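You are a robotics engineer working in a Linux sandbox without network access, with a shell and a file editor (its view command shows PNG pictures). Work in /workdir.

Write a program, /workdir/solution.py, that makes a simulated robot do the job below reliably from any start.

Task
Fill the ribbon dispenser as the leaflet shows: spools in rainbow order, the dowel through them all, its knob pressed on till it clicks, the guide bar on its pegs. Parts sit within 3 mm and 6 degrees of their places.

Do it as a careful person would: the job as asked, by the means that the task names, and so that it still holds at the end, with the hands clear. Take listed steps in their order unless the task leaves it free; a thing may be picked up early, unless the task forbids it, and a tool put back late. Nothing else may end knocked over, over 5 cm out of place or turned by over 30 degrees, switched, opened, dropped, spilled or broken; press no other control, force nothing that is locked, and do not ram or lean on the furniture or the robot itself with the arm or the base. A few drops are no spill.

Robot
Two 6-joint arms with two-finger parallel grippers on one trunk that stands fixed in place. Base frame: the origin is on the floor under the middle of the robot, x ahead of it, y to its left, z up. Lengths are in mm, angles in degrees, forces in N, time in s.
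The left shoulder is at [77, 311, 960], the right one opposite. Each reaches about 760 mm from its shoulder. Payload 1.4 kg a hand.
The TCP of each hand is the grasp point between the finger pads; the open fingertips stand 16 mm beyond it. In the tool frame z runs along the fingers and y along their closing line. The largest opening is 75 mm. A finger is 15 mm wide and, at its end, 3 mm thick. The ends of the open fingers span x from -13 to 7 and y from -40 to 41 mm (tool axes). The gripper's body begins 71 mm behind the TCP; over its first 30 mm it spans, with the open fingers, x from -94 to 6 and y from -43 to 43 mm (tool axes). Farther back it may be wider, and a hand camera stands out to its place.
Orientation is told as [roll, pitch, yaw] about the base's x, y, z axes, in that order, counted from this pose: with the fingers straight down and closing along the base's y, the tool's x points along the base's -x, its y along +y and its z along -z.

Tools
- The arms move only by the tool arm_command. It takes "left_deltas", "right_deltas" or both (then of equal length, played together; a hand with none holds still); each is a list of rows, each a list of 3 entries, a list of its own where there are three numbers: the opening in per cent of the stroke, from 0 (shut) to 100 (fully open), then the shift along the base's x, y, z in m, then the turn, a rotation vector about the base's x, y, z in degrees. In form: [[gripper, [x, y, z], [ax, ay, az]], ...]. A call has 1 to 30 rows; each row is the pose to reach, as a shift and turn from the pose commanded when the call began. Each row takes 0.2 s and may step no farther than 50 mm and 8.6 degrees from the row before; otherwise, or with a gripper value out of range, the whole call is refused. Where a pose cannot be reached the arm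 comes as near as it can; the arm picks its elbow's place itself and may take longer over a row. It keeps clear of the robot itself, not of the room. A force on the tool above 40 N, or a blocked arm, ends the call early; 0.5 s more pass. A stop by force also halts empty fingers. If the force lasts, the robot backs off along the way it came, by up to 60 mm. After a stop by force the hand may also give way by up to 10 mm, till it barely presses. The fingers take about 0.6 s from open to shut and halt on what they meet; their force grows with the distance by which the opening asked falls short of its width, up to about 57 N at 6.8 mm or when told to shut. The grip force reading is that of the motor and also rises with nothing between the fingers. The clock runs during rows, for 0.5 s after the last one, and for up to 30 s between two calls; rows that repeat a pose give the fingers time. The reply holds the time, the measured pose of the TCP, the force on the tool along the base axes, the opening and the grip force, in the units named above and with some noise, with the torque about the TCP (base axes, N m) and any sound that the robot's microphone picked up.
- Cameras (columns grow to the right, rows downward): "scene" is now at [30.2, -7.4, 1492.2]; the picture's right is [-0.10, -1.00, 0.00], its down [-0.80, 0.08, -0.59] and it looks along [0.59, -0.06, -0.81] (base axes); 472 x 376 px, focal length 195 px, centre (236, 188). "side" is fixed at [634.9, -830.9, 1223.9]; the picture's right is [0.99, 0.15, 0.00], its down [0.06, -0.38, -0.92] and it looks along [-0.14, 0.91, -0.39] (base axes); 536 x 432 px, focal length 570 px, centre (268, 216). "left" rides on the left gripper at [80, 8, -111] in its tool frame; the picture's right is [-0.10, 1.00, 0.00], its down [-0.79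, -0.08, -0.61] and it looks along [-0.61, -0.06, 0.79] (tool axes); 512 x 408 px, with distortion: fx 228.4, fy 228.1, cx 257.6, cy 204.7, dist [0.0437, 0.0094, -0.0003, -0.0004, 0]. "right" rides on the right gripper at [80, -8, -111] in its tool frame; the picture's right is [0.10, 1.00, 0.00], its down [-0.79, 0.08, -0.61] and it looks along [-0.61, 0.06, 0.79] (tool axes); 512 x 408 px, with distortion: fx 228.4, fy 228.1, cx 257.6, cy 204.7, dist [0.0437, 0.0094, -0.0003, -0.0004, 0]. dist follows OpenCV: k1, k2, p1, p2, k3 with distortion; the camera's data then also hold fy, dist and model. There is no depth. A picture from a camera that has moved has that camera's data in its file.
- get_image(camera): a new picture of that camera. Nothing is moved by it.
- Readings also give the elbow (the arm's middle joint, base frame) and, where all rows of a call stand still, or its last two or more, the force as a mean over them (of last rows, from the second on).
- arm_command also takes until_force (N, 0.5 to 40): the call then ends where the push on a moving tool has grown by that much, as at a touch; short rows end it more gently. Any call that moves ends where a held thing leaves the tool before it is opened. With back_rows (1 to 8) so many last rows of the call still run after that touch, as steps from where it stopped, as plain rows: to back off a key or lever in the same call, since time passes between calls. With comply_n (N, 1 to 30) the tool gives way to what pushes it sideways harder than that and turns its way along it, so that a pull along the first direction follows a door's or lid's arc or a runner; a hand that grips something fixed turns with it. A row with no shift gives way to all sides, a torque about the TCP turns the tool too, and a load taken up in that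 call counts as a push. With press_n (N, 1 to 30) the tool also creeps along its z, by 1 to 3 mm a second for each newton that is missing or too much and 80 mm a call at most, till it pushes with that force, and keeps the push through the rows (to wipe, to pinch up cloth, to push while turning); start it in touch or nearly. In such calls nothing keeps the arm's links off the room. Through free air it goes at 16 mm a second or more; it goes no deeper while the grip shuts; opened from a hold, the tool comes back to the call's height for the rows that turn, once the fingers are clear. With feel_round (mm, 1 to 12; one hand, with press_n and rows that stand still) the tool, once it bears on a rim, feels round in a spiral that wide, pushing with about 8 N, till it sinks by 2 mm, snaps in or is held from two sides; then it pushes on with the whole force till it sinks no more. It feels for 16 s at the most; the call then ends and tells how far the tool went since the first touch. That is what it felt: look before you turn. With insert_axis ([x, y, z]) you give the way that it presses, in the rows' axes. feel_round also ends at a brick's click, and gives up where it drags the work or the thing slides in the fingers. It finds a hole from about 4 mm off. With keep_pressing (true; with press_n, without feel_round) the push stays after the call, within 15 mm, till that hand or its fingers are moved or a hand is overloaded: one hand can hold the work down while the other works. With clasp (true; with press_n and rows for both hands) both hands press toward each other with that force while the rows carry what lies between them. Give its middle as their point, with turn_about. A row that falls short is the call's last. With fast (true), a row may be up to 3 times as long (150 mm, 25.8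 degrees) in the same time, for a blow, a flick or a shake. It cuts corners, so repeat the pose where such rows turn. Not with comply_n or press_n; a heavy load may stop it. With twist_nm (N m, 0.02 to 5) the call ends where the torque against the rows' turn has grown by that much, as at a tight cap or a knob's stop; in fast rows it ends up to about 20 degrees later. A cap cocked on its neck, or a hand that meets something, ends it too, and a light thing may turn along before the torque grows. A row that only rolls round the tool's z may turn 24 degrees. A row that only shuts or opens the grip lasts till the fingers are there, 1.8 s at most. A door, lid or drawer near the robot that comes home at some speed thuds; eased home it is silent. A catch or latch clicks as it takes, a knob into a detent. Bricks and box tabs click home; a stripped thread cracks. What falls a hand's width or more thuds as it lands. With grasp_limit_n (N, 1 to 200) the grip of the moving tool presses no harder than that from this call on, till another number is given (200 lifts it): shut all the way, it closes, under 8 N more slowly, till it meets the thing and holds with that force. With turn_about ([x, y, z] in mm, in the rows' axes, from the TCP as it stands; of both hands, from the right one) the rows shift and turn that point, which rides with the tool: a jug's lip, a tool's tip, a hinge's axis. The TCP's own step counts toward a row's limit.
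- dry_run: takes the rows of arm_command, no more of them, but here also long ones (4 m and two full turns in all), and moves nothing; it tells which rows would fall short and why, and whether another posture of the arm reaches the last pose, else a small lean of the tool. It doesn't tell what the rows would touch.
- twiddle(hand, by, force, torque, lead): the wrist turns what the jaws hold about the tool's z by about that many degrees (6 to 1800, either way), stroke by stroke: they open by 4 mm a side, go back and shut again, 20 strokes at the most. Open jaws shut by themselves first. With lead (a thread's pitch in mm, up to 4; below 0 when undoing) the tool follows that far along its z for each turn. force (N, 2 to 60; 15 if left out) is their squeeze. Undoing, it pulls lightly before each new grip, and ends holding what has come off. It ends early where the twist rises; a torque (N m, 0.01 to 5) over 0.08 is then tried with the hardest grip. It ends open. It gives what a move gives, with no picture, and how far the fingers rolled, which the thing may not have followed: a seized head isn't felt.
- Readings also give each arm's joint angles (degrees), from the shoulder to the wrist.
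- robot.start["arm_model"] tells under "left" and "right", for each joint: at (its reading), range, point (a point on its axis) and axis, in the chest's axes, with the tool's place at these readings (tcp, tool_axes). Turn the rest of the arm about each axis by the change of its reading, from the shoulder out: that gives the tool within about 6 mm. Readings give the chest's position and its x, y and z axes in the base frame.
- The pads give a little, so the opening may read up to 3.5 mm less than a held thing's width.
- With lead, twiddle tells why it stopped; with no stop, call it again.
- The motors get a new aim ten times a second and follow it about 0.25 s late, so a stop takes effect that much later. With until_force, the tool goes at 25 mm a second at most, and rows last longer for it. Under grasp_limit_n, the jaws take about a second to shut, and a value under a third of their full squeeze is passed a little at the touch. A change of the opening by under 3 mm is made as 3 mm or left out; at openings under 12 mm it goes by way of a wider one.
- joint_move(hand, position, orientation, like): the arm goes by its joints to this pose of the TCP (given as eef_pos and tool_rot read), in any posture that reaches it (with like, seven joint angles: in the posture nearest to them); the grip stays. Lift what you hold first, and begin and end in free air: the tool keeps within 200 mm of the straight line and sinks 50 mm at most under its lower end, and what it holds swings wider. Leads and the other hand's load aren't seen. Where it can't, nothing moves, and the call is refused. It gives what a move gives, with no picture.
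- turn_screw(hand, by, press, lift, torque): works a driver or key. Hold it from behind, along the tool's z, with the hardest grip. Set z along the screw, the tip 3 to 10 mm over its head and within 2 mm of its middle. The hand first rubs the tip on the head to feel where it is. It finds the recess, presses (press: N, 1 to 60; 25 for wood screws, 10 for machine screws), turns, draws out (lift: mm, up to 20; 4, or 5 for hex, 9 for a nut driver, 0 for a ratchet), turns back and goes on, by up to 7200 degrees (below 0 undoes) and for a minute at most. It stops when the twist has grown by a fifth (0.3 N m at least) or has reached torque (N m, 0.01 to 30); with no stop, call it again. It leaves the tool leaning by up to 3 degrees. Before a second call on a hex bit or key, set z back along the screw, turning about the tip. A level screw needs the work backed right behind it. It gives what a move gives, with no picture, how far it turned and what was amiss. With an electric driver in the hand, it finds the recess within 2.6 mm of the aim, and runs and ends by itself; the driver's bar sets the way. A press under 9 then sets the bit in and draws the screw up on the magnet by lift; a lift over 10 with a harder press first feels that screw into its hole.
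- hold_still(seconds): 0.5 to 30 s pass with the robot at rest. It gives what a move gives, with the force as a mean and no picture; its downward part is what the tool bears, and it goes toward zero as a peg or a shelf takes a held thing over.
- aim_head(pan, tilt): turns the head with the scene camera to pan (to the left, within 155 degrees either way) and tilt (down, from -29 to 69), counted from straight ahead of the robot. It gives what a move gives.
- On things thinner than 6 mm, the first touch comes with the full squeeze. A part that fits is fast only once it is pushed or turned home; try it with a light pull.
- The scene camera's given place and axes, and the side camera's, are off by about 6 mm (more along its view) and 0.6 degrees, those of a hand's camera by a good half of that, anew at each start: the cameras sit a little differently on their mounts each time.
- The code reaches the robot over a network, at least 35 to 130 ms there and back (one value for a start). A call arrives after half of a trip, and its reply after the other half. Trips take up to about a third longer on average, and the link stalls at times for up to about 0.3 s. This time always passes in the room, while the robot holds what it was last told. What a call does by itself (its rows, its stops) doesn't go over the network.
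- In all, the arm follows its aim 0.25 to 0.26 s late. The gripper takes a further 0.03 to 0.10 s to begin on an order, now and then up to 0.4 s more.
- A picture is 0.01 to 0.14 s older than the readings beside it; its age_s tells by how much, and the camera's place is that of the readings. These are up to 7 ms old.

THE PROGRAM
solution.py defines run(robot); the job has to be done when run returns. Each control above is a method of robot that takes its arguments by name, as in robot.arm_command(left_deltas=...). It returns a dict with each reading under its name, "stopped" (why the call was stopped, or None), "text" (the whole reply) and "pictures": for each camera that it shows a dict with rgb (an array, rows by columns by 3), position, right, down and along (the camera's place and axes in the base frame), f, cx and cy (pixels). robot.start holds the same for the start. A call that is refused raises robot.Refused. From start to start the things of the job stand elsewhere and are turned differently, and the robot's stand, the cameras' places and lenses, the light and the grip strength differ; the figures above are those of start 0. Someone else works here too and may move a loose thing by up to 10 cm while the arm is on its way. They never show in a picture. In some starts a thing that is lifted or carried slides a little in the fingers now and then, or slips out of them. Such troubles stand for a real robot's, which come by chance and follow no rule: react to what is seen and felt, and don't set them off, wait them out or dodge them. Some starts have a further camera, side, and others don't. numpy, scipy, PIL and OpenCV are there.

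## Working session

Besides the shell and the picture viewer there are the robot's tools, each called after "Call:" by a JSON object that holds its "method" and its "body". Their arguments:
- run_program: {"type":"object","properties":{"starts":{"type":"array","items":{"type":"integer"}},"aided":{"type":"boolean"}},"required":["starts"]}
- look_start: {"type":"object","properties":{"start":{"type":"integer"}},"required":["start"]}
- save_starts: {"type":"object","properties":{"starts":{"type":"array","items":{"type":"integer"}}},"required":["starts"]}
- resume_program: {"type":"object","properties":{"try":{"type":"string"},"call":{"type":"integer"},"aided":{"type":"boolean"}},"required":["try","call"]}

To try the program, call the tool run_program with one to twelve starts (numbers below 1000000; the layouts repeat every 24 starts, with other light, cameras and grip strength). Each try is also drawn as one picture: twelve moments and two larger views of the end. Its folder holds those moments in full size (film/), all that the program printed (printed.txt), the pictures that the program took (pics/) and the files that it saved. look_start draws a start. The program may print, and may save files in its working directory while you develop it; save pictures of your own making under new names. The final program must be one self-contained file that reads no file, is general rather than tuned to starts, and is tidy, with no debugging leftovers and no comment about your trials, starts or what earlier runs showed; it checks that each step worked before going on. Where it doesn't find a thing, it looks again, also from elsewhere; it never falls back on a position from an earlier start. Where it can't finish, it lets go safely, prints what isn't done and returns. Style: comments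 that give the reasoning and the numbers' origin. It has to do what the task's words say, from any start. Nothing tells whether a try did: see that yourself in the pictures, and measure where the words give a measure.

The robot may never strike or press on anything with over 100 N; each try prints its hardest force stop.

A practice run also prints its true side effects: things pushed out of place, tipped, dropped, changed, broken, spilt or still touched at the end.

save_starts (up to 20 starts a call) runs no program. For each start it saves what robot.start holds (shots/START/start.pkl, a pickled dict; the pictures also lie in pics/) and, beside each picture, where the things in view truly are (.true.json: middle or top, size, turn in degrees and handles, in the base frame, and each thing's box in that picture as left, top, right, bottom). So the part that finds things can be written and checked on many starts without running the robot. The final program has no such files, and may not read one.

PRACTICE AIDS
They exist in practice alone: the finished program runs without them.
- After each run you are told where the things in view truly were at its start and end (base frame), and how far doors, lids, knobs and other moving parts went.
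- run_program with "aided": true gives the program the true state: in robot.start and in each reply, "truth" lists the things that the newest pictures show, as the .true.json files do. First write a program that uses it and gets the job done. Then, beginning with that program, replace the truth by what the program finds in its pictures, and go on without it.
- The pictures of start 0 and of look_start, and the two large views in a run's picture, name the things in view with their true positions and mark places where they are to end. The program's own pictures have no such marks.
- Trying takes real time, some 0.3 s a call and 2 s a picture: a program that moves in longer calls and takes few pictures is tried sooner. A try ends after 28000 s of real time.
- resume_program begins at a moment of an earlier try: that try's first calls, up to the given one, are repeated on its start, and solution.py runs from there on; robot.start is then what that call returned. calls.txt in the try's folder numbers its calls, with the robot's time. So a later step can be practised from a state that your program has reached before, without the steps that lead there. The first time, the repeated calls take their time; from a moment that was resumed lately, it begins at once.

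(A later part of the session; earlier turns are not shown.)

```bash
cd /workdir; cat > tab.py <<'E'
import json,pickle,glob
for s in range(24):
    t=json.load(open(f'shots/{s}/pics/000_scene.true.json'))['things']
    st=pickle.load(open(f'shots/{s}/start.pkl','rb'))
    print('==',s,list(st['pictures']),st['head pan, tilt'],st['chest position'],st['left_eef_pos'],st['right_eef_pos'], st['pictures']['scene']['f'], st['pictures']['left']['f'],st['pictures']['side']['position'] if 'side' in st['pictures'] else None)
    print('   '+'; '.join(f"{x['name'].replace(' satin spool','')} {[int(v) for v in x['centre']]} {int(x['yaw'])}" for x in t if any(k in x['name'] for k in ['spool','cradle','guide','knob'])))
    print('      other:',set(x['name'] for x in t if not any(k in x['name'] for k in ['spool','cradle','guide','knob'])), set((x['name'],tuple(x['size'])) for x in t if any(k in x['name'] for k in ['dowel','cradle','guide','knob','red ','holder'])))
E
python3 tab.py
```

```text
== 0 ['scene', 'right', 'left', 'side'] [-5.5, 54.0] [-0.2, -0.0, 960.0] [260.3, 465.7, 962.3] [265.4, -461.1, 962.2] 194.8 228.4 [ 634.9 -830.9 1223.9]
   dispenser cradle [554, 48, 773] -107; red [529, -202, 774] -166; orange [478, 309, 774] -180; yellow [478, 201, 774] 0; green [516, -150, 774] 13; blue [478, 255, 774] 180; purple [541, -255, 774] 13; spool dowel [710, -91, 759] -68; guide bar [456, 40, 750] -76; end knob [599, 302, 750] 172; spool holder [478, 255, 749] -90; spool holder [529, -202, 749] -77
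      other: {'grooved post', 'post stand'} {('spool dowel', (22.0, 22.0, 216.0)), ('end knob', (22.0, 22.0, 20.0)), ('guide bar', (184.0, 16.0, 20.0)), ('red satin spool', (54.0, 54.0, 22.0)), ('dispenser cradle', (184.0, 90.0, 67.0)), ('spool holder', (156.0, 52.0, 17.0))}
== 1 ['scene', 'right', 'left', 'side'] [12.5, 60.3] [-0.1, -0.1, 959.9] [308.4, 245.0, 1020.5] [296.9, -403.2, 958.6] 239.1 228.4 [ -31.5 -725.5 1119.5]
   dispenser cradle [498, 187, 773] -86; red [491, -77, 774] -157; orange [443, 445, 774] 177; yellow [436, 337, 774] -3; green [470, -27, 774] 23; blue [440, 391, 774] 176; purple [512, -126, 774] 23; spool dowel [675, 4, 759] -47; guide bar [424, 123, 750] -85; end knob [597, 491, 750] -51; spool holder [440, 391, 749] -93
      other: {'grooved post', 'post stand', 'crown frame'} {('spool dowel', (22.0, 22.0, 216.0)), ('end knob', (22.0, 22.0, 20.0)), ('guide bar', (184.0, 16.0, 20.0)), ('red satin spool', (54.0, 54.0, 22.0)), ('dispenser cradle', (184.0, 90.0, 67.0)), ('spool holder', (156.0, 52.0, 17.0))}
== 2 ['scene', 'right', 'left', 'side'] [43.4, 55.4] [0.1, 0.1, 960.1] [70.4, 661.8, 954.7] [270.7, 30.7, 963.9] 244.8 228.4 [ 747.6 -367.3 1260.5]
   dispenser cradle [368, 359, 773] -30; red [569, 200, 774] -146; orange [62, 558, 774] -150; yellow [116, 464, 774] 30; green [539, 245, 774] 34; blue [89, 511, 774] -151; purple [599, 155, 774] 34; spool dowel [588, 383, 759] -10; guide bar [398, 243, 750] -43; end knob [125, 681, 750] -164; spool holder [89, 511, 749] -60; spool holder [569, 200, 749] -56
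      other: {'ribbon dispenser leaflet'} {('spool dowel', (22.0, 22.0, 216.0)), ('end knob', (22.0, 22.0, 20.0)), ('guide bar', (184.0, 16.0, 20.0)), ('red satin spool', (54.0, 54.0, 22.0)), ('dispenser cradle', (184.0, 90.0, 67.0)), ('spool holder', (156.0, 52.0, 17.0))}
== 3 ['scene', 'right', 'left', 'side'] [2.5, 56.4] [-0.0, 0.1, 960.0] [297.1, 149.7, 1014.6] [316.4, -107.7, 963.4] 216.7 228.4 [ 340.1 -820.3 1114.8]
   dispenser cradle [538, 92, 773] -73; red [529, -188, 774] -170; orange [448, 347, 774] -172; yellow [463, 240, 774] 8; green [520, -135, 774] 9; blue [455, 293, 774] -172; purple [538, -241, 774] 9; spool dowel [723, -181, 759] -40; guide bar [471, 69, 750] -84; end knob [726, 312, 750] -67; spool holder [529, -188, 749] -81; spool holder [455, 293, 749] -82
      other: set() {('spool dowel', (22.0, 22.0, 216.0)), ('end knob', (22.0, 22.0, 20.0)), ('guide bar', (184.0, 16.0, 20.0)), ('red satin spool', (54.0, 54.0, 22.0)), ('dispenser cradle', (184.0, 90.0, 67.0)), ('spool holder', (156.0, 52.0, 17.0))}
== 4 ['scene', 'right', 'left', 'side'] [38.3, 59.1] [-0.1, 0.0, 960.2] [310.1, 370.9, 963.3] [271.0, 24.0, 963.5] 234.7 228.4 [1131.4  -72.9 1267.9]
   dispenser cradle [431, 370, 773] -44; red [665, 210, 774] -111; orange [125, 501, 774] -98; yellow [232, 485, 774] 82; green [615, 229, 774] 69; blue [178, 493, 774] -98; purple [716, 191, 774] 69; spool dowel [686, 366, 759] 0; guide bar [389, 304, 750] -36; end knob [328, 601, 750] -140; spool holder [178, 493, 749] -8; spool holder [665, 210, 749] -21
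      other: {'dowel rest', 'ribbon dispenser leaflet'} {('spool dowel', (22.0, 22.0, 216.0)), ('end knob', (22.0, 22.0, 20.0)), ('guide bar', (184.0, 16.0, 20.0)), ('red satin spool', (54.0, 54.0, 22.0)), ('dispenser cradle', (184.0, 90.0, 67.0)), ('dowel rest', (130.0, 32.0, 22.0)), ('spool holder', (156.0, 52.0, 17.0))}
== 5 ['scene', 'right', 'left', 'side'] [12.3, 47.6] [-0.0, 0.0, 960.0] [345.6, 191.2, 963.3] [281.9, -428.2, 960.2] 201.9 228.4 [ 394.2 -859.3 1120.7]
   dispenser cradle [520, 144, 773] -63; red [515, -164, 774] -143; orange [425, 395, 774] -178; yellow [429, 287, 774] 2; green [483, -121, 774] 37; blue [427, 341, 774] -178; purple [548, -207, 774] 37; spool dowel [660, -67, 759] -41; guide bar [426, 100, 750] -58; end knob [542, 295, 750] -139; spool holder [427, 341, 749] -88; spool holder [515, -164, 749] -53
      other: {'grooved post', 'post stand'} {('spool dowel', (22.0, 22.0, 216.0)), ('end knob', (22.0, 22.0, 20.0)), ('guide bar', (184.0, 16.0, 20.0)), ('red satin spool', (54.0, 54.0, 22.0)), ('dispenser cradle', (184.0, 90.0, 67.0)), ('spool holder', (156.0, 52.0, 17.0))}
== 6 ['scene', 'right', 'left', 'side'] [37.4, 61.8] [-0.2, -0.1, 959.8] [266.7, 289.3, 962.9] [314.9, -347.2, 959.7] 239.4 228.4 [ 789.6 -679.8 1233.2]
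   dispenser cradle [425, 357, 773] -24; red [615, 180, 774] -93; orange [213, 517, 774] -161; yellow [249, 415, 774] 19; green [561, 184, 774] 86; blue [231, 466, 774] -161; purple [669, 177, 774] 86; spool dowel [668, 318, 759] -7; guide bar [369, 230, 750] -15; end knob [290, 579, 750] 21; spool holder [231, 466, 749] -71; spool holder [615, 180, 749] -4
      other: set() {('spool dowel', (22.0, 22.0, 216.0)), ('end knob', (22.0, 22.0, 20.0)), ('guide bar', (184.0, 16.0, 20.0)), ('red satin spool', (54.0, 54.0, 22.0)), ('dispenser cradle', (184.0, 90.0, 67.0)), ('spool holder', (156.0, 52.0, 17.0))}
== 7 ['scene', 'right', 'left', 'side'] [34.2, 61.7] [-0.2, -0.0, 960.1] [272.6, 322.2, 962.9] [316.8, -347.8, 986.5] 198.2 228.4 [ 717.8 -740.8 1174. ]
   dispenser cradle [438, 340, 773] -58; red [616, 135, 774] -129; orange [199, 496, 774] -137; yellow [272, 416, 774] 43; green [575, 170, 774] 51; blue [235, 456, 774] -137; purple [658, 101, 774] 51; spool dowel [697, 327, 759] 2; guide bar [351, 250, 750] -36; end knob [281, 570, 750] 147; spool holder [235, 456, 749] -47; spool holder [616, 135, 749] -39
      other: set() {('spool dowel', (22.0, 22.0, 216.0)), ('end knob', (22.0, 22.0, 20.0)), ('guide bar', (184.0, 16.0, 20.0)), ('red satin spool', (54.0, 54.0, 22.0)), ('dispenser cradle', (184.0, 90.0, 67.0)), ('spool holder', (156.0, 52.0, 17.0))}
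== 8 ['scene', 'right', 'left', 'side'] [-1.9, 57.8] [-0.2, 0.2, 960.0] [289.0, 166.1, 1023.6] [266.4, -459.0, 964.2] 211.5 228.4 [ 879.4 -776.6 1230. ]
   dispenser cradle [569, 48, 773] -86; red [529, -179, 774] 173; orange [431, 263, 774] -140; yellow [500, 180, 774] 40; green [536, -125, 774] -7; blue [465, 221, 774] -140; purple [522, -232, 774] -7; spool dowel [745, -130, 759] -44; guide bar [470, 65, 750] -58; end knob [374, 178, 750] -99; spool holder [465, 221, 749] -50; spool holder [529, -179, 749] -97
      other: {'grooved post', 'post stand'} {('spool dowel', (22.0, 22.0, 216.0)), ('end knob', (22.0, 22.0, 20.0)), ('guide bar', (184.0, 16.0, 20.0)), ('red satin spool', (54.0, 54.0, 22.0)), ('dispenser cradle', (184.0, 90.0, 67.0)), ('spool holder', (156.0, 52.0, 17.0))}
== 9 ['scene', 'right', 'left', 'side'] [8.5, 55.9] [-0.0, -0.0, 959.9] [300.2, 146.8, 963.7] [271.6, -453.0, 962.4] 240.7 228.4 [ 459.1 -883.4 1220. ]
   dispenser cradle [563, 98, 773] -61; red [551, -198, 774] -162; orange [474, 343, 774] 176; yellow [466, 235, 774] -4; green [535, -146, 774] 18; blue [470, 289, 774] 176; purple [567, -249, 774] 18; spool dowel [750, -81, 759] -33; guide bar [500, 30, 750] -51; end knob [379, 421, 750] -109; spool holder [470, 289, 749] -94; spool holder [551, -198, 749] -72
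      other: {'grooved post', 'post stand'} {('spool dowel', (22.0, 22.0, 216.0)), ('end knob', (22.0, 22.0, 20.0)), ('guide bar', (184.0, 16.0, 20.0)), ('red satin spool', (54.0, 54.0, 22.0)), ('dispenser cradle', (184.0, 90.0, 67.0)), ('spool holder', (156.0, 52.0, 17.0))}
== 10 ['scene', 'right', 'left', 'side'] [-2.1, 52.3] [-0.0, -0.1, 960.2] [259.4, 464.4, 963.1] [262.5, -459.7, 1019.5] 233.2 228.4 [ 259.7 -902.5 1174.4]
   dispenser cradle [553, 22, 773] -63; red [526, -178, 774] 180; orange [437, 291, 774] -147; yellow [495, 200, 774] 33; green [526, -124, 774] -1; blue [466, 245, 774] -147; purple [525, -232, 774] -1; spool dowel [750, -133, 759] -44; guide bar [453, 49, 750] -80; end knob [584, 356, 750] 57; spool holder [466, 245, 749] -57
      other: {'grooved post'} {('spool dowel', (22.0, 22.0, 216.0)), ('end knob', (22.0, 22.0, 20.0)), ('guide bar', (184.0, 16.0, 20.0)), ('red satin spool', (54.0, 54.0, 22.0)), ('dispenser cradle', (184.0, 90.0, 67.0)), ('spool holder', (156.0, 52.0, 17.0))}
== 11 ['scene', 'right', 'left', 'side'] [23.3, 53.8] [-0.0, -0.0, 959.8] [342.3, 197.5, 963.6] [290.4, -416.0, 962.8] 209.7 228.4 [1163.7 -876.9 1427.8]
   dispenser cradle [516, 156, 773] -88; red [517, -117, 774] 158; orange [391, 404, 774] -157; yellow [434, 305, 774] 23; green [538, -67, 774] -22; blue [412, 354, 774] -157; purple [497, -167, 774] -22; spool dowel [724, -29, 759] -38; guide bar [439, 131, 750] -84; end knob [525, 512, 750] 3; spool holder [412, 354, 749] -67
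      other: {'grooved post', 'post stand', 'crown frame'} {('spool dowel', (22.0, 22.0, 216.0)), ('end knob', (22.0, 22.0, 20.0)), ('guide bar', (184.0, 16.0, 20.0)), ('red satin spool', (54.0, 54.0, 22.0)), ('dispenser cradle', (184.0, 90.0, 67.0)), ('spool holder', (156.0, 52.0, 17.0))}
== 12 ['scene', 'right', 'left', 'side'] [12.3, 51.2] [0.1, 0.2, 960.1] [299.2, 150.0, 963.5] [263.0, -457.7, 1014.6] 215.4 228.4 [ 662.4 -810.6 1205.8]
   dispenser cradle [479, 101, 773] -73; red [523, -226, 774] -149; orange [371, 355, 774] -147; yellow [430, 264, 774] 33; green [495, -180, 774] 31; blue [400, 310, 774] -147; purple [550, -273, 774] 30; spool dowel [603, -112, 759] -48; guide bar [412, -69, 750] 124; end knob [303, 424, 750] 32; spool holder [400, 310, 749] -57; spool holder [523, -226, 749] -60
      other: {'grooved post', 'post stand'} {('spool dowel', (22.0, 22.0, 216.0)), ('end knob', (22.0, 22.0, 20.0)), ('guide bar', (184.0, 16.0, 20.0)), ('red satin spool', (54.0, 54.0, 22.0)), ('dispenser cradle', (184.0, 90.0, 67.0)), ('spool holder', (156.0, 52.0, 17.0))}
== 13 ['scene', 'right', 'left', 'side'] [13.8, 50.0] [-0.0, -0.0, 960.1] [265.1, 462.6, 961.7] [261.2, -465.5, 961.6] 188.9 228.4 [ 1026.6 -1017.5  1406.6]
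   dispenser cradle [540, 52, 773] -82; red [537, -201, 774] -152; orange [443, 295, 774] -172; yellow [458, 188, 774] 8; green [512, -154, 774] 27; blue [451, 242, 774] -172; purple [562, -249, 774] 27; spool dowel [695, -136, 759] -26; guide bar [477, -27, 750] -93; end knob [506, 415, 750] 4; spool holder [451, 242, 749] -82; spool holder [537, -201, 749] -63
      other: {'grooved post'} {('spool dowel', (22.0, 22.0, 216.0)), ('end knob', (22.0, 22.0, 20.0)), ('guide bar', (184.0, 16.0, 20.0)), ('red satin spool', (54.0, 54.0, 22.0)), ('dispenser cradle', (184.0, 90.0, 67.0)), ('spool holder', (156.0, 52.0, 17.0))}
== 14 ['scene', 'right', 'left', 'side'] [10.0, 68.1] [0.0, -0.1, 960.1] [303.4, 140.7, 964.0] [269.5, -452.1, 961.6] 200.3 228.4 [ 1128.4 -1012.1  1198.9]
   dispenser cradle [511, 68, 773] -57; red [469, -195, 774] -160; orange [388, 360, 774] -166; yellow [414, 255, 774] 14; green [450, -144, 774] 20; blue [401, 308, 774] -166; purple [487, -246, 774] 20; spool dowel [681, -161, 759] -57; guide bar [403, 31, 750] -50; end knob [522, 329, 750] 89; spool holder [401, 308, 749] -76; spool holder [469, -195, 749] -70
      other: {'grooved post', 'post stand'} {('spool dowel', (22.0, 22.0, 216.0)), ('end knob', (22.0, 22.0, 20.0)), ('guide bar', (184.0, 16.0, 20.0)), ('red satin spool', (54.0, 54.0, 22.0)), ('dispenser cradle', (184.0, 90.0, 67.0)), ('spool holder', (156.0, 52.0, 17.0))}
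== 15 ['scene', 'right', 'left', 'side'] [4.1, 55.5] [-0.2, 0.1, 960.0] [297.6, 149.9, 1026.1] [283.2, -438.7, 963.0] 234.7 228.4 [  276.  -1230.5  1174.8]
   dispenser cradle [527, 137, 773] -53; red [531, -162, 774] -177; orange [393, 372, 774] -133; yellow [472, 298, 774] 47; green [528, -108, 774] 3; blue [432, 335, 774] -133; purple [534, -216, 774] 3; spool dowel [732, -115, 759] -34; guide bar [496, 53, 750] -43; end knob [495, 412, 750] 65; spool holder [432, 335, 749] -43
      other: {'grooved post', 'post stand', 'crown frame'} {('spool dowel', (22.0, 22.0, 216.0)), ('end knob', (22.0, 22.0, 20.0)), ('guide bar', (184.0, 16.0, 20.0)), ('red satin spool', (54.0, 54.0, 22.0)), ('dispenser cradle', (184.0, 90.0, 67.0)), ('spool holder', (156.0, 52.0, 17.0))}
== 16 ['scene', 'right', 'left', 'side'] [51.0, 45.5] [0.2, 0.1, 960.1] [245.8, 344.5, 1005.7] [273.0, 17.2, 963.9] 187.6 228.4 [ 879.2 -326.4 1221. ]
   dispenser cradle [376, 406, 773] -20; red [512, 224, 774] -95; yellow [153, 497, 774] 78; green [458, 229, 774] 84; blue [101, 508, 774] -102; purple [566, 219, 774] 84; spool dowel [651, 386, 759] 19; guide bar [298, 366, 750] -28; end knob [211, 550, 750] 97; spool holder [101, 508, 749] -12; spool holder [512, 224, 749] -6
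      other: set() {('spool dowel', (22.0, 22.0, 216.0)), ('end knob', (22.0, 22.0, 20.0)), ('guide bar', (184.0, 16.0, 20.0)), ('red satin spool', (54.0, 54.0, 22.0)), ('dispenser cradle', (184.0, 90.0, 67.0)), ('spool holder', (156.0, 52.0, 17.0))}
== 17 ['scene', 'right', 'left', 'side'] [36.3, 56.9] [-0.1, 0.1, 960.0] [272.6, 325.3, 1003.9] [269.8, 37.4, 962.4] 203.8 228.4 [ 842.6 -375.6 1176.1]
   dispenser cradle [398, 398, 773] -22; red [555, 193, 774] -126; orange [201, 550, 774] -105; yellow [305, 521, 774] 75; green [512, 224, 774] 54; blue [253, 535, 774] -105; purple [599, 161, 774] 54; spool dowel [656, 333, 759] 8; guide bar [368, 302, 750] -20; end knob [219, 619, 750] 116; spool holder [253, 535, 749] -15; spool holder [555, 193, 749] -36
      other: set() {('spool dowel', (22.0, 22.0, 216.0)), ('end knob', (22.0, 22.0, 20.0)), ('guide bar', (184.0, 16.0, 20.0)), ('red satin spool', (54.0, 54.0, 22.0)), ('dispenser cradle', (184.0, 90.0, 67.0)), ('spool holder', (156.0, 52.0, 17.0))}
== 18 ['scene', 'right', 'left', 'side'] [48.5, 59.4] [0.0, -0.1, 960.0] [279.3, 323.8, 1023.7] [268.6, 48.7, 963.0] 194.2 228.4 [1258.3 -975.2 1209.1]
   dispenser cradle [427, 458, 773] -26; red [617, 260, 774] -135; orange [109, 551, 774] -90; yellow [217, 551, 774] 90; green [580, 299, 774] 44; blue [163, 551, 774] -90; purple [655, 222, 774] 44; spool dowel [669, 424, 759] -7; guide bar [261, 438, 750] -7; end knob [327, 576, 750] -27; spool holder [163, 551, 749] 0; spool holder [617, 260, 749] -46
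      other: set() {('spool dowel', (22.0, 22.0, 216.0)), ('end knob', (22.0, 22.0, 20.0)), ('guide bar', (184.0, 16.0, 20.0)), ('red satin spool', (54.0, 54.0, 22.0)), ('dispenser cradle', (184.0, 90.0, 67.0)), ('spool holder', (156.0, 52.0, 17.0))}
== 19 ['scene', 'right', 'left', 'side'] [21.0, 53.2] [-0.1, 0.1, 960.0] [284.2, 176.2, 1012.0] [293.2, -415.4, 961.9] 219.9 228.4 [ 499.2 -836.2 1152.2]
   dispenser cradle [530, 143, 773] -89; red [521, -109, 774] -143; orange [408, 441, 774] 173; yellow [395, 334, 774] -7; green [489, -66, 774] 37; blue [401, 388, 774] 173; purple [554, -152, 774] 37; spool dowel [686, -9, 759] -36; guide bar [430, 150, 750] -89; end knob [351, 275, 750] 176; spool holder [401, 388, 749] -97
      other: {'grooved post', 'post stand', 'crown frame'} {('spool dowel', (22.0, 22.0, 216.0)), ('end knob', (22.0, 22.0, 20.0)), ('guide bar', (184.0, 16.0, 20.0)), ('red satin spool', (54.0, 54.0, 22.0)), ('dispenser cradle', (184.0, 90.0, 67.0)), ('spool holder', (156.0, 52.0, 17.0))}
== 20 ['scene', 'right', 'left', 'side'] [20.0, 54.7] [0.1, 0.2, 959.9] [298.2, 149.1, 964.0] [278.8, -441.4, 962.4] 218.5 228.4 [ 586.5 -821.5 1285. ]
   dispenser cradle [480, 73, 773] -70; red [480, -147, 774] -131; orange [412, 336, 774] -136; yellow [486, 258, 774] 44; green [440, -111, 774] 48; blue [449, 297, 774] -136; purple [520, -183, 774] 48; spool dowel [684, -156, 759] -60; guide bar [376, 94, 750] -73; end knob [366, 441, 750] -62; spool holder [449, 297, 749] -46; spool holder [480, -147, 749] -42
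      other: {'grooved post', 'post stand'} {('spool dowel', (22.0, 22.0, 216.0)), ('end knob', (22.0, 22.0, 20.0)), ('guide bar', (184.0, 16.0, 20.0)), ('red satin spool', (54.0, 54.0, 22.0)), ('dispenser cradle', (184.0, 90.0, 67.0)), ('spool holder', (156.0, 52.0, 17.0))}
== 21 ['scene', 'right', 'left', 'side'] [4.0, 57.1] [-0.1, -0.0, 959.8] [338.9, 203.0, 963.4] [274.3, -444.9, 1010.4] 177.5 228.4 [  49.9 -833.  1088.1]
   dispenser cradle [537, 79, 773] -89; red [535, -169, 774] -159; orange [497, 387, 774] 157; yellow [456, 287, 774] -23; green [515, -119, 774] 21; blue [477, 337, 774] 157; purple [554, -220, 774] 21; spool dowel [685, -111, 759] -40; guide bar [475, 46, 750] -83; end knob [505, 228, 750] -55; spool holder [477, 337, 749] -113
      other: {'grooved post'} {('spool dowel', (22.0, 22.0, 216.0)), ('end knob', (22.0, 22.0, 20.0)), ('guide bar', (184.0, 16.0, 20.0)), ('red satin spool', (54.0, 54.0, 22.0)), ('dispenser cradle', (184.0, 90.0, 67.0)), ('spool holder', (156.0, 52.0, 17.0))}
== 22 ['scene', 'right', 'left', 'side'] [11.5, 57.6] [0.0, -0.1, 960.0] [308.2, 244.6, 964.1] [287.5, -425.3, 961.3] 182.2 228.4 [  30.  -786.6 1155.4]
   dispenser cradle [486, 124, 773] -94; red [528, -164, 774] -173; orange [375, 438, 774] -179; yellow [377, 330, 774] 1; green [522, -110, 774] 6; blue [376, 384, 774] -179; purple [534, -217, 774] 6; spool dowel [652, -29, 759] -25; guide bar [395, 136, 750] -81; end knob [578, 453, 750] 139; spool holder [376, 384, 749] -89
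      other: {'grooved post', 'post stand', 'crown frame'} {('spool dowel', (22.0, 22.0, 216.0)), ('end knob', (22.0, 22.0, 20.0)), ('guide bar', (184.0, 16.0, 20.0)), ('red satin spool', (54.0, 54.0, 22.0)), ('dispenser cradle', (184.0, 90.0, 67.0)), ('spool holder', (156.0, 52.0, 17.0))}
== 23 ['scene', 'right', 'left', 'side'] [35.3, 59.6] [0.1, -0.1, 959.9] [304.0, 383.1, 997.2] [316.4, -347.6, 960.9] 228.6 228.4 [1212.  -815.8 1306.5]
   dispenser cradle [389, 375, 773] -43; red [585, 185, 774] -145; orange [144, 527, 774] -125; yellow [233, 465, 774] 55; green [554, 229, 774] 35; blue [189, 496, 774] -125; purple [616, 140, 774] 35; spool dowel [700, 370, 759] -6; guide bar [372, 292, 750] -49; end knob [316, 600, 750] -39; spool holder [189, 496, 749] -35; spool holder [585, 185, 749] -55
      other: {'ribbon dispenser leaflet'} {('spool dowel', (22.0, 22.0, 216.0)), ('end knob', (22.0, 22.0, 20.0)), ('guide bar', (184.0, 16.0, 20.0)), ('red satin spool', (54.0, 54.0, 22.0)), ('dispenser cradle', (184.0, 90.0, 67.0)), ('spool holder', (156.0, 52.0, 17.0))}
```

```bash
cd /workdir; python3 -c "
import pickle,cv2,numpy as np
ims=[]
for s in range(24):
    st=pickle.load(open(f'shots/{s}/start.pkl','rb'))
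    im=st['pictures']['scene']['rgb'][:,:,::-1].copy()
    cv2.putText(im,str(s),(5,20),0,0.7,(0,255,255),2)
    ims.append(im)
for k in range(2):
    cv2.imwrite(f'pics/scenes{k}.png',np.vstack([np.hstack(ims[12*k+4*r:12*k+4*r+4]) for r in range(3)]))
st=pickle.load(open(f'shots/0/start.pkl','rb'))
cv2.imwrite('pics/side0.png',cv2.resize(st['pictures']['side']['rgb'][60:,200:,::-1],None,fx=3.5,fy=3.5,interpolation=cv2.INTER_CUBIC))
"
```

```text
(no output)
```

View /workdir/pics/scenes0.png

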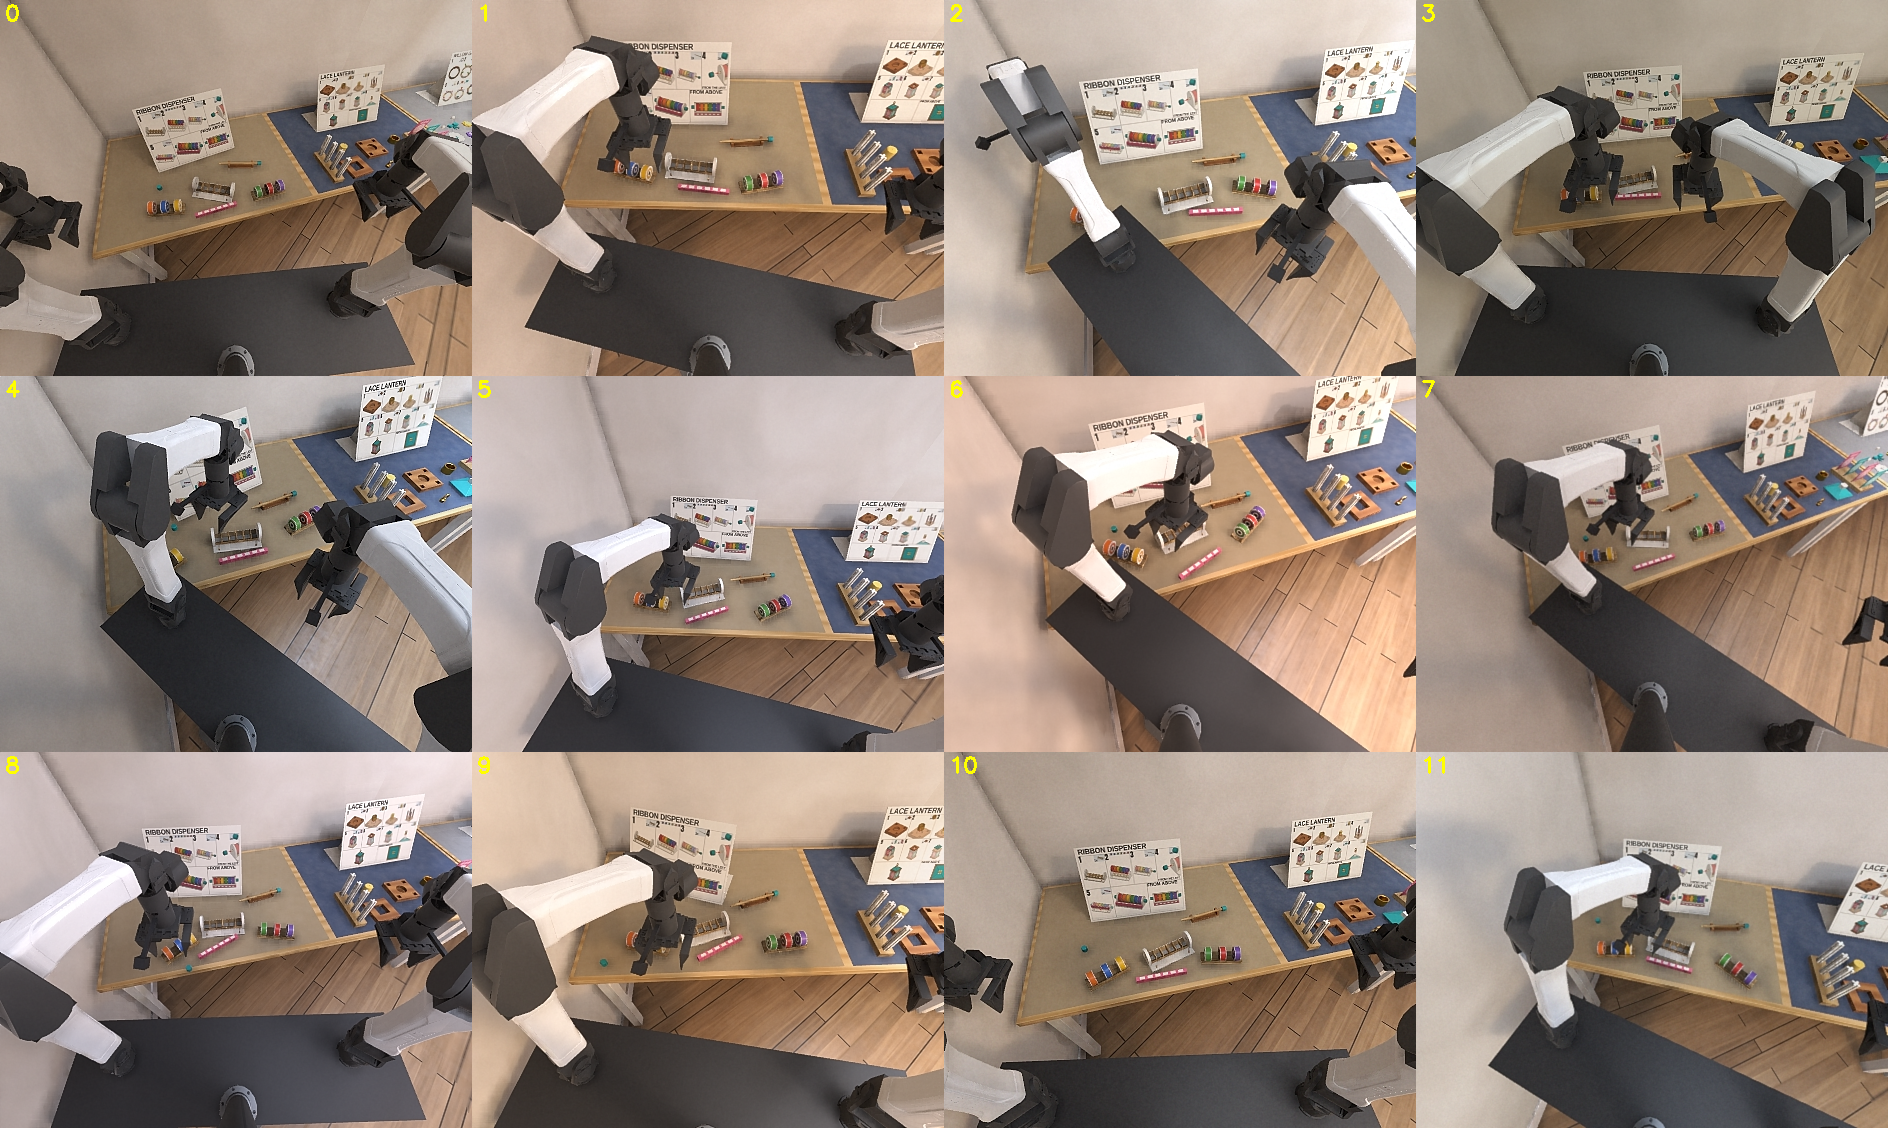

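View /workdir/pics/side0.png

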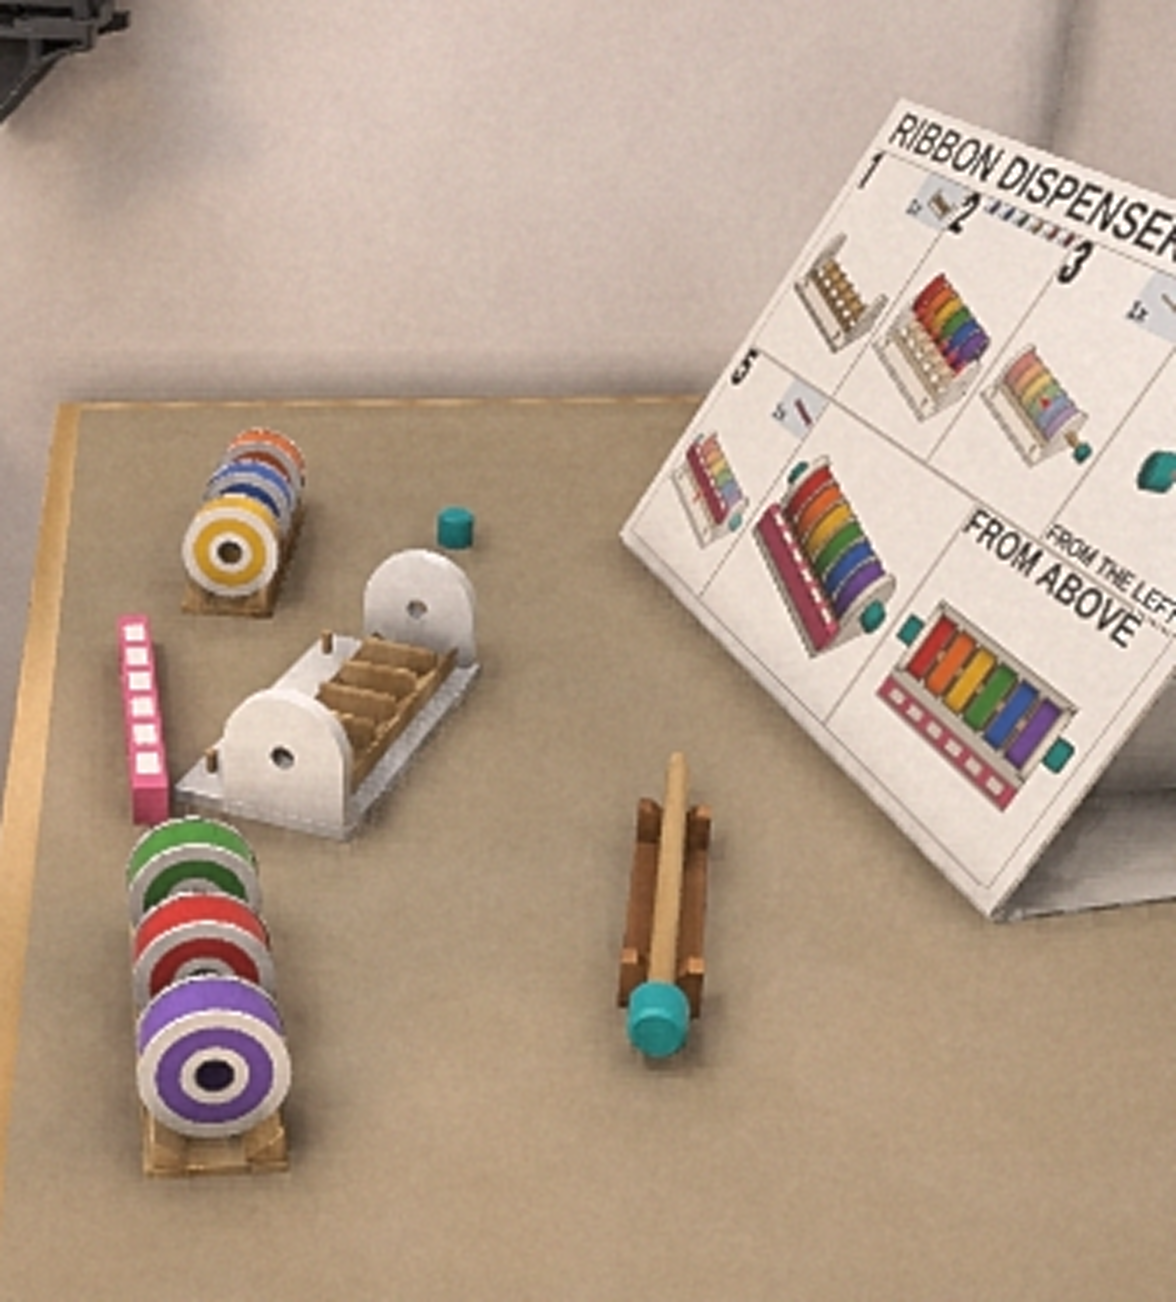

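Call:
{"method": "look_start", "body": {"start": 2}}

```text
clock: 0.0
left_eef_pos: [70.4, 661.8, 954.7]
left_tool_rot: [-0.2, 0.6, 0.2]
left_wrist_force: [-0.1, -0.1, -0.3]
left_torque: [0.0, 0.01, -0.01]
left_opening: 75.0
left_gripper_force: 0.0
left_joint angles: [-81.3, 21.2, 0.0, 85.2, 73.9, 90.5, -81.1]
left_elbow: [78.2, 413.9, 1206.1]
right_eef_pos: [270.7, 30.7, 963.9]
right_tool_rot: [0.4, 0.2, 0.1]
right_wrist_force: [-0.3, 0.0, 0.5]
right_torque: [-0.03, -0.02, 0.0]
right_opening: 75.0
right_gripper_force: 0.0
right_joint angles: [52.3, 33.5, 0.0, 64.9, 81.5, 89.6, 52.1]
right_elbow: [161.0, -169.1, 1180.1]
chest position: [0.1, 0.1, 960.1]
chest axes: [[1.0, -0.0004, 0.0], [0.0004, 1.0, 0.0], [0.0, 0.0, 1.0]]
head pan, tilt: [43.4, 55.4]
pictures: runs/003_start2/pics/000_scene.png, runs/003_start2/pics/000_right.png, runs/003_start2/pics/000_left.png, runs/003_start2/pics/000_side.png
```

```bash
cd /workdir; cat > kin0.py <<'E'
import pickle,numpy as np
from scipy.spatial.transform import Rotation as Rot
np.set_printoptions(precision=2,suppress=True,linewidth=150)
for s in [0,2,5]:
  st=pickle.load(open(f'shots/{s}/start.pkl','rb'))
  for h in ['left','right']:
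    m=st['arm_model'][h]
    P=np.array(m['point']);A=np.array(m['axis']);at=np.array(m['at'])
    # bring to zero config
    q=np.zeros(7)
    R=np.eye(3);t=np.zeros(3);Ps=[];As=[]
    for i in range(7):
        Ps.append(R@P[i]+t);As.append(R@A[i])
        if np.linalg.norm(A[i])==0: continue
        Ri=Rot.from_rotvec(A[i]/np.linalg.norm(A[i])*np.radians(q[i]-at[i])).as_matrix()
        t=R@(P[i]-Ri@P[i])+t;R=R@Ri
    print(s,h);print(np.hstack([Ps,As]));print(R@m['tcp']+t);print(R@np.array(m['tool_axes']).T)
E
python3 kin0.py
```

```text
0 left
[[ 60.   300.   -40.9    0.     0.    -1.  ]
 [ 79.97 300.     0.    -0.     1.     0.  ]
 [ 79.97 300.     0.     0.     0.     0.  ]
 [ 80.   299.96 264.05  -0.     1.     0.  ]
 [ 20.05 299.97 509.04  -0.     1.    -0.  ]
 [-19.52 299.98 583.01  -1.    -0.     0.  ]
 [ 20.02 264.65 583.01  -0.     1.    -0.  ]]
[ 64.1  133.7  583.01]
[[ 1.  0.  0.]
 [ 0.  0. -1.]
 [-0.  1.  0.]]
0 right
[[  60.   -300.    -40.9     0.      0.      1.  ]
 [  80.06 -300.      0.      0.      1.      0.  ]
 [  80.06 -300.      0.      0.      0.      0.  ]
 [  79.97 -300.    264.04    0.      1.     -0.  ]
 [  20.04 -299.97  509.04    0.      1.      0.  ]
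 [ -19.45 -299.96  582.97    1.     -0.      0.  ]
 [  20.03 -264.59  582.99    0.      1.     -0.  ]]
[  64.   -133.68  582.99]
[[ 1.  0.  0.]
 [-0. -0.  1.]
 [ 0. -1. -0.]]
2 left
[[ 60.   300.   -40.9    0.     0.    -1.  ]
 [ 80.04 299.94   0.     0.     1.     0.  ]
 [ 80.04 299.94   0.     0.     0.     0.  ]
 [ 79.95 299.99 264.     0.     1.    -0.  ]
 [ 19.92 300.03 509.03   0.     1.    -0.  ]
 [-19.53 300.06 583.02  -1.     0.    -0.  ]
 [ 19.88 264.74 583.     0.     1.    -0.  ]]
[ 63.88 133.7  582.95]
[[ 1.  0. -0.]
 [-0. -0. -1.]
 [-0.  1.  0.]]
2 right
[[  60.   -300.    -40.9     0.      0.      1.  ]
 [  79.96 -299.98    0.      0.      1.      0.  ]
 [  79.96 -299.98    0.      0.      0.      0.  ]
 [  79.97 -300.    264.04    0.      1.      0.  ]
 [  20.01 -299.98  509.05    0.      1.     -0.  ]
 [ -19.49 -299.98  583.06    1.     -0.      0.  ]
 [  20.   -264.69  583.06   -0.      1.     -0.  ]]
[  63.94 -133.74  583.07]
[[ 1.  0. -0.]
 [-0. -0.  1.]
 [ 0. -1. -0.]]
5 left
[[ 60.   300.   -40.9    0.     0.    -1.  ]
 [ 80.02 300.01   0.    -0.     1.     0.  ]
 [ 80.02 300.01   0.     0.     0.     0.  ]
 [ 80.04 299.94 263.96  -0.     1.    -0.  ]
 [ 20.03 300.01 508.93  -0.     1.    -0.  ]
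 [-19.47 299.97 582.94  -1.    -0.    -0.  ]
 [ 20.01 264.68 582.96   0.     1.     0.  ]]
[ 64.04 133.66 582.97]
[[ 1. -0. -0.]
 [-0. -0. -1.]
 [-0.  1. -0.]]
5 right
[[  60.   -300.    -40.9     0.      0.      1.  ]
 [  80.   -299.97    0.      0.      1.      0.  ]
 [  80.   -299.97    0.      0.      0.      0.  ]
 [  79.99 -300.    264.02    0.      1.     -0.  ]
 [  19.98 -299.99  509.07    0.      1.     -0.  ]
 [ -19.53 -300.    583.09    1.     -0.      0.  ]
 [  19.96 -264.73  583.1    -0.      1.      0.  ]]
[  64.06 -133.67  583.1 ]
[[ 1.  0. -0.]
 [-0.  0.  1.]
 [ 0. -1.  0.]]
```

```bash
cd /workdir; cat > solution.py <<'E'
import numpy as np, pickle, time
from scipy.spatial.transform import Rotation as Rot
R0=np.diag([-1.,1,-1])
def rot(r,h): return Rot.from_euler('xyz',r[h+'_tool_rot'],degrees=True).as_matrix()@R0
def ori(yaw,pitch=0,roll=0): return Rot.from_euler('xyz',[roll,pitch,yaw],degrees=True).as_matrix()@R0
def run(robot):
    S={'r':robot.start}
    log=[]
    def go(h,p,R,g=100,n=2):
        for k in range(n):
            r=S['r']
            d=np.array(p)-r[h+'_eef_pos']; w=Rot.from_matrix(R@rot(r,h).T).as_rotvec(degrees=True)
            N=int(max(np.linalg.norm(d)/35,np.linalg.norm(w)/7))+1
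            rows=[[g,list(d*(i+1)/N/1000),list(w*(i+1)/N)] for i in range(N)]
            rows+= [rows[-1]]
            t=time.time()
            r=robot.arm_command(**{h+'_deltas':rows[:30]}); S['r']=r
            print(k,'err',np.round(np.array(p)-r[h+'_eef_pos'],1),np.round(Rot.from_matrix(R@rot(r,h).T).as_rotvec(degrees=True),1),r['stopped'],r[h+'_wrist_force'],r[h+'_joint angles'],list(r.get('pictures',{})),round(time.time()-t,1),r['clock'])
        return r
    def pic(h):
        r=robot.get_image(camera=h); log.append(r); print({k:v for k,v in r.items() if k not in('pictures','truth')}); return r
    T={t['name']:t for t in robot.start['truth']}
    print(T.keys())
    r=go('left',[420,300,1000],ori(-20))
    print(r['text'])
    # leaflet
    go('left',[620,230,1000],ori(10,-50)); pic('left')
    go('left',[640,200,930],ori(10,-60)); pic('left')
    go('left',[560,150,960],ori(-17)); pic('left')
    go('left',[600,40,900],ori(-17)); pic('left')
    go('left',[575,42,840],ori(-17)); pic('left')
    go('left',[520,50,830],ori(-17)); pic('left')
    go('left',[480,45,800],ori(10)); pic('left')
    go('left',[500,255,850],ori(0)); pic('left')
    go('left',[610,302,800],ori(0)); pic('left')
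    go('left',[560,180,850],ori(-90)); pic('left')
    go('left',[540,60,850],ori(-90)); pic('left')
    go('left',[400,350,1000],ori(0)); pic('left')
    go('right',[500,-250,950],ori(0)); pic('right')
    go('right',[700,-90,850],ori(22,-25)); pic('right')
    go('right',[550,-60,850],ori(73,0)); pic('right')
    pic('scene')
    pickle.dump(log,open('log.pkl','wb'))
E
```

```text
(no output)
```

Call:
{"method": "run_program", "body": {"starts": [0], "aided": true}}

```text
start 0: the program ran to its end; ended at 40 s after 48 calls; force stops 0; side effects: none; picture: runs/004_start0/film.png
truly, at the start (base frame, mm): dispenser cradle middle [554.0, 48.0, 773.0], turned -107.0 degrees; red satin spool middle [529.0, -202.0, 774.0], turned -166.0 degrees; orange satin spool middle [478.0, 309.0, 774.0], turned -180.0 degrees; yellow satin spool middle [478.0, 201.0, 774.0], turned 0.0 degrees; green satin spool middle [516.0, -150.0, 774.0], turned 13.0 degrees; blue satin spool middle [478.0, 255.0, 774.0], turned 180.0 degrees; purple satin spool middle [541.0, -255.0, 774.0], turned 13.0 degrees; spool dowel middle [710.0, -91.0, 759.0], turned -68.0 degrees; guide bar middle [456.0, 40.0, 750.0], turned -76.0 degrees; end knob middle [599.0, 302.0, 750.0], turned 172.0 degrees; grooved post middle [577.0, -548.0, 814.0], turned -79.0 degrees; spool holder middle [478.0, 255.0, 749.0], turned -90.0 degrees; grooved post middle [629.0, -538.0, 814.0], turned -79.0 degrees; spool holder middle [529.0, -202.0, 749.0], turned -77.0 degrees; grooved post middle [680.0, -528.0, 814.0], turned -79.0 degrees; post stand middle [654.0, -533.0, 751.0], turned 11.0 degrees
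truly, at the end (base frame, mm): dispenser cradle middle [554.0, 48.0, 773.0], turned -107.0 degrees; red satin spool middle [529.0, -202.0, 774.0], turned -166.0 degrees; orange satin spool middle [478.0, 309.0, 774.0], turned -180.0 degrees; yellow satin spool middle [478.0, 201.0, 774.0], turned 0.0 degrees; green satin spool middle [516.0, -150.0, 774.0], turned 13.0 degrees; blue satin spool middle [478.0, 255.0, 774.0], turned 180.0 degrees; purple satin spool middle [541.0, -255.0, 774.0], turned 13.0 degrees; spool dowel middle [710.0, -91.0, 759.0], turned -68.0 degrees; guide bar middle [456.0, 40.0, 750.0], turned -76.0 degrees; end knob middle [599.0, 302.0, 750.0], turned 172.0 degrees; spool holder middle [529.0, -202.0, 749.0], turned -77.0 degrees; dowel rest middle [709.0, -94.0, 751.0], turned -95.0 degrees; spool holder middle [478.0, 255.0, 749.0], turned -90.0 degrees; grooved post middle [577.0, -548.0, 814.0], turned -79.0 degrees; grooved post middle [629.0, -538.0, 814.0], turned -79.0 degrees; grooved post middle [680.0, -528.0, 814.0], turned -79.0 degrees
 [] 1.4 19.0
1 err [ 2.6 -1.2  5. ] [-0.2 -0.7  0.1] None [1.7, -0.4, -0.8] [28.1, 73.5, 0.0, 30.2, 77.0, 89.8, 38.0] [] 0.8 20.0
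{'stopped': None, 'text': 'taken', 'taken': ''}
0 err [ 2.5  2.5 -1.5] [-0.2 -0.1 -0.6] None [-2.3, -0.3, -0.5] [5.7, 53.9, 0.0, 55.3, 70.9, 90.2, 6.2] [] 1.6 22.2
1 err [ 0.4  1.1 -1.5] [0.1 0.3 0.2] None [-1.6, 0.3, 0.0] [5.4, 53.9, 0.0, 55.3, 70.5, 89.9, 5.2] [] 1.0 23.2
{'stopped': None, 'text': 'taken', 'taken': ''}
0 err [ 57.   28.9 -28.1] [0.2 3.3 0.3] None [-1.2, -0.3, -0.6] [2.9, 75.2, 0.0, 18.8, 82.7, 89.9, 2.6] [] 0.8 24.2
1 err [55.9 28.1 -9.7] [0.2 2.6 0.3] None [-1.0, 0.0, -0.9] [2.8, 77.9, 0.0, 17.6, 81.9, 89.9, 2.5] [] 0.8 25.0
{'stopped': None, 'text': 'taken', 'taken': ''}
0 err [  8.6 -88.9  40.2] [  1.5   1.5 -83.3] None [0.1, -0.1, -0.7] [3.9, 79.9, 0.0, 13.6, 84.6, 90.0, -2.8] [] 1.2 26.0
1 err [  5.2 -80.2  14.8] [  3.1   3.2 -76.5] None [-0.5, 1.0, 0.0] [5.3, 75.2, 0.0, 17.0, 83.7, 89.9, -8.2] [] 1.1 27.0
{'stopped': None, 'text': 'taken', 'taken': ''}
0 err [ -13.3 -161.1   21.5] [  2.6   3.4 -61.1] None [-0.6, 0.3, 0.1] [10.7, 76.6, 0.0, 15.8, 83.6, 90.3, -18.1] [] 1.2 28.2
1 err [ -13.1 -141.5   21.4] [  2.8   3.9 -54.2] None [-0.1, -0.3, -0.6] [13.4, 77.0, 0.0, 14.9, 83.5, 90.4, -22.4] [] 1.4 29.2
{'stopped': None, 'text': 'taken', 'taken': ''}
0 err [ 6.7 11.9  9.8] [ 1.  -3.4  3.9] None [1.5, 0.3, 0.9] [-5.5, 27.9, 0.0, 68.0, 87.6, 89.5, -9.4] [] 2.1 31.4
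1 err [3.9 0.5 1. ] [ 0.4 -0.9  0.1] None [-0.5, -0.1, -0.3] [-7.5, 26.7, 0.0, 67.3, 87.0, 89.7, -7.7] [] 0.9 32.4
{'stopped': None, 'text': 'taken', 'taken': ''}
0 err [24.1 20.8 -3. ] [-0.1  0.5  0.1] None [-1.5, -0.2, 0.2] [3.6, 46.6, 0.0, 45.2, 87.7, 89.9, 3.7] [] 2.2 35.0
1 err [21.6 18.  -1.3] [-0.1  0.5  0.1] None [-1.7, -0.5, -0.8] [3.9, 47.6, 0.0, 43.8, 88.1, 89.9, 4.0] [] 1.2 35.8
{'stopped': None, 'text': 'taken', 'taken': ''}
0 err [173.8 138.1 -75.2] [  3.6 -18.4  17.3] None [-1.8, -0.3, -0.3] [8.3, 59.5, 0.0, 27.0, 87.2, 89.7, 3.9] [] 1.1 37.0
1 err [167.4 131.3 -72.1] [  3.3 -17.2  16.3] None [0.6, 0.3, 0.9] [9.0, 61.5, 0.0, 23.7, 87.2, 89.6, 3.6] [] 0.9 37.8
{'stopped': None, 'text': 'taken', 'taken': ''}
0 err [ 16.9 147.1 -60.1] [-5.2  4.9 60.8] None [2.1, 0.9, 0.8] [11.0, 64.5, 0.0, 20.8, 88.0, 89.4, -1.1] [] 1.0 38.8
1 err [ 15.8 140.2 -59.6] [-5.4  5.2 57.6] None [0.9, 0.2, 0.6] [12.0, 65.6, 0.0, 18.6, 88.6, 89.4, -3.3] [] 0.9 39.6
{'stopped': None, 'text': 'taken', 'taken': ''}
{'stopped': None, 'text': 'taken', 'taken': ''}
```

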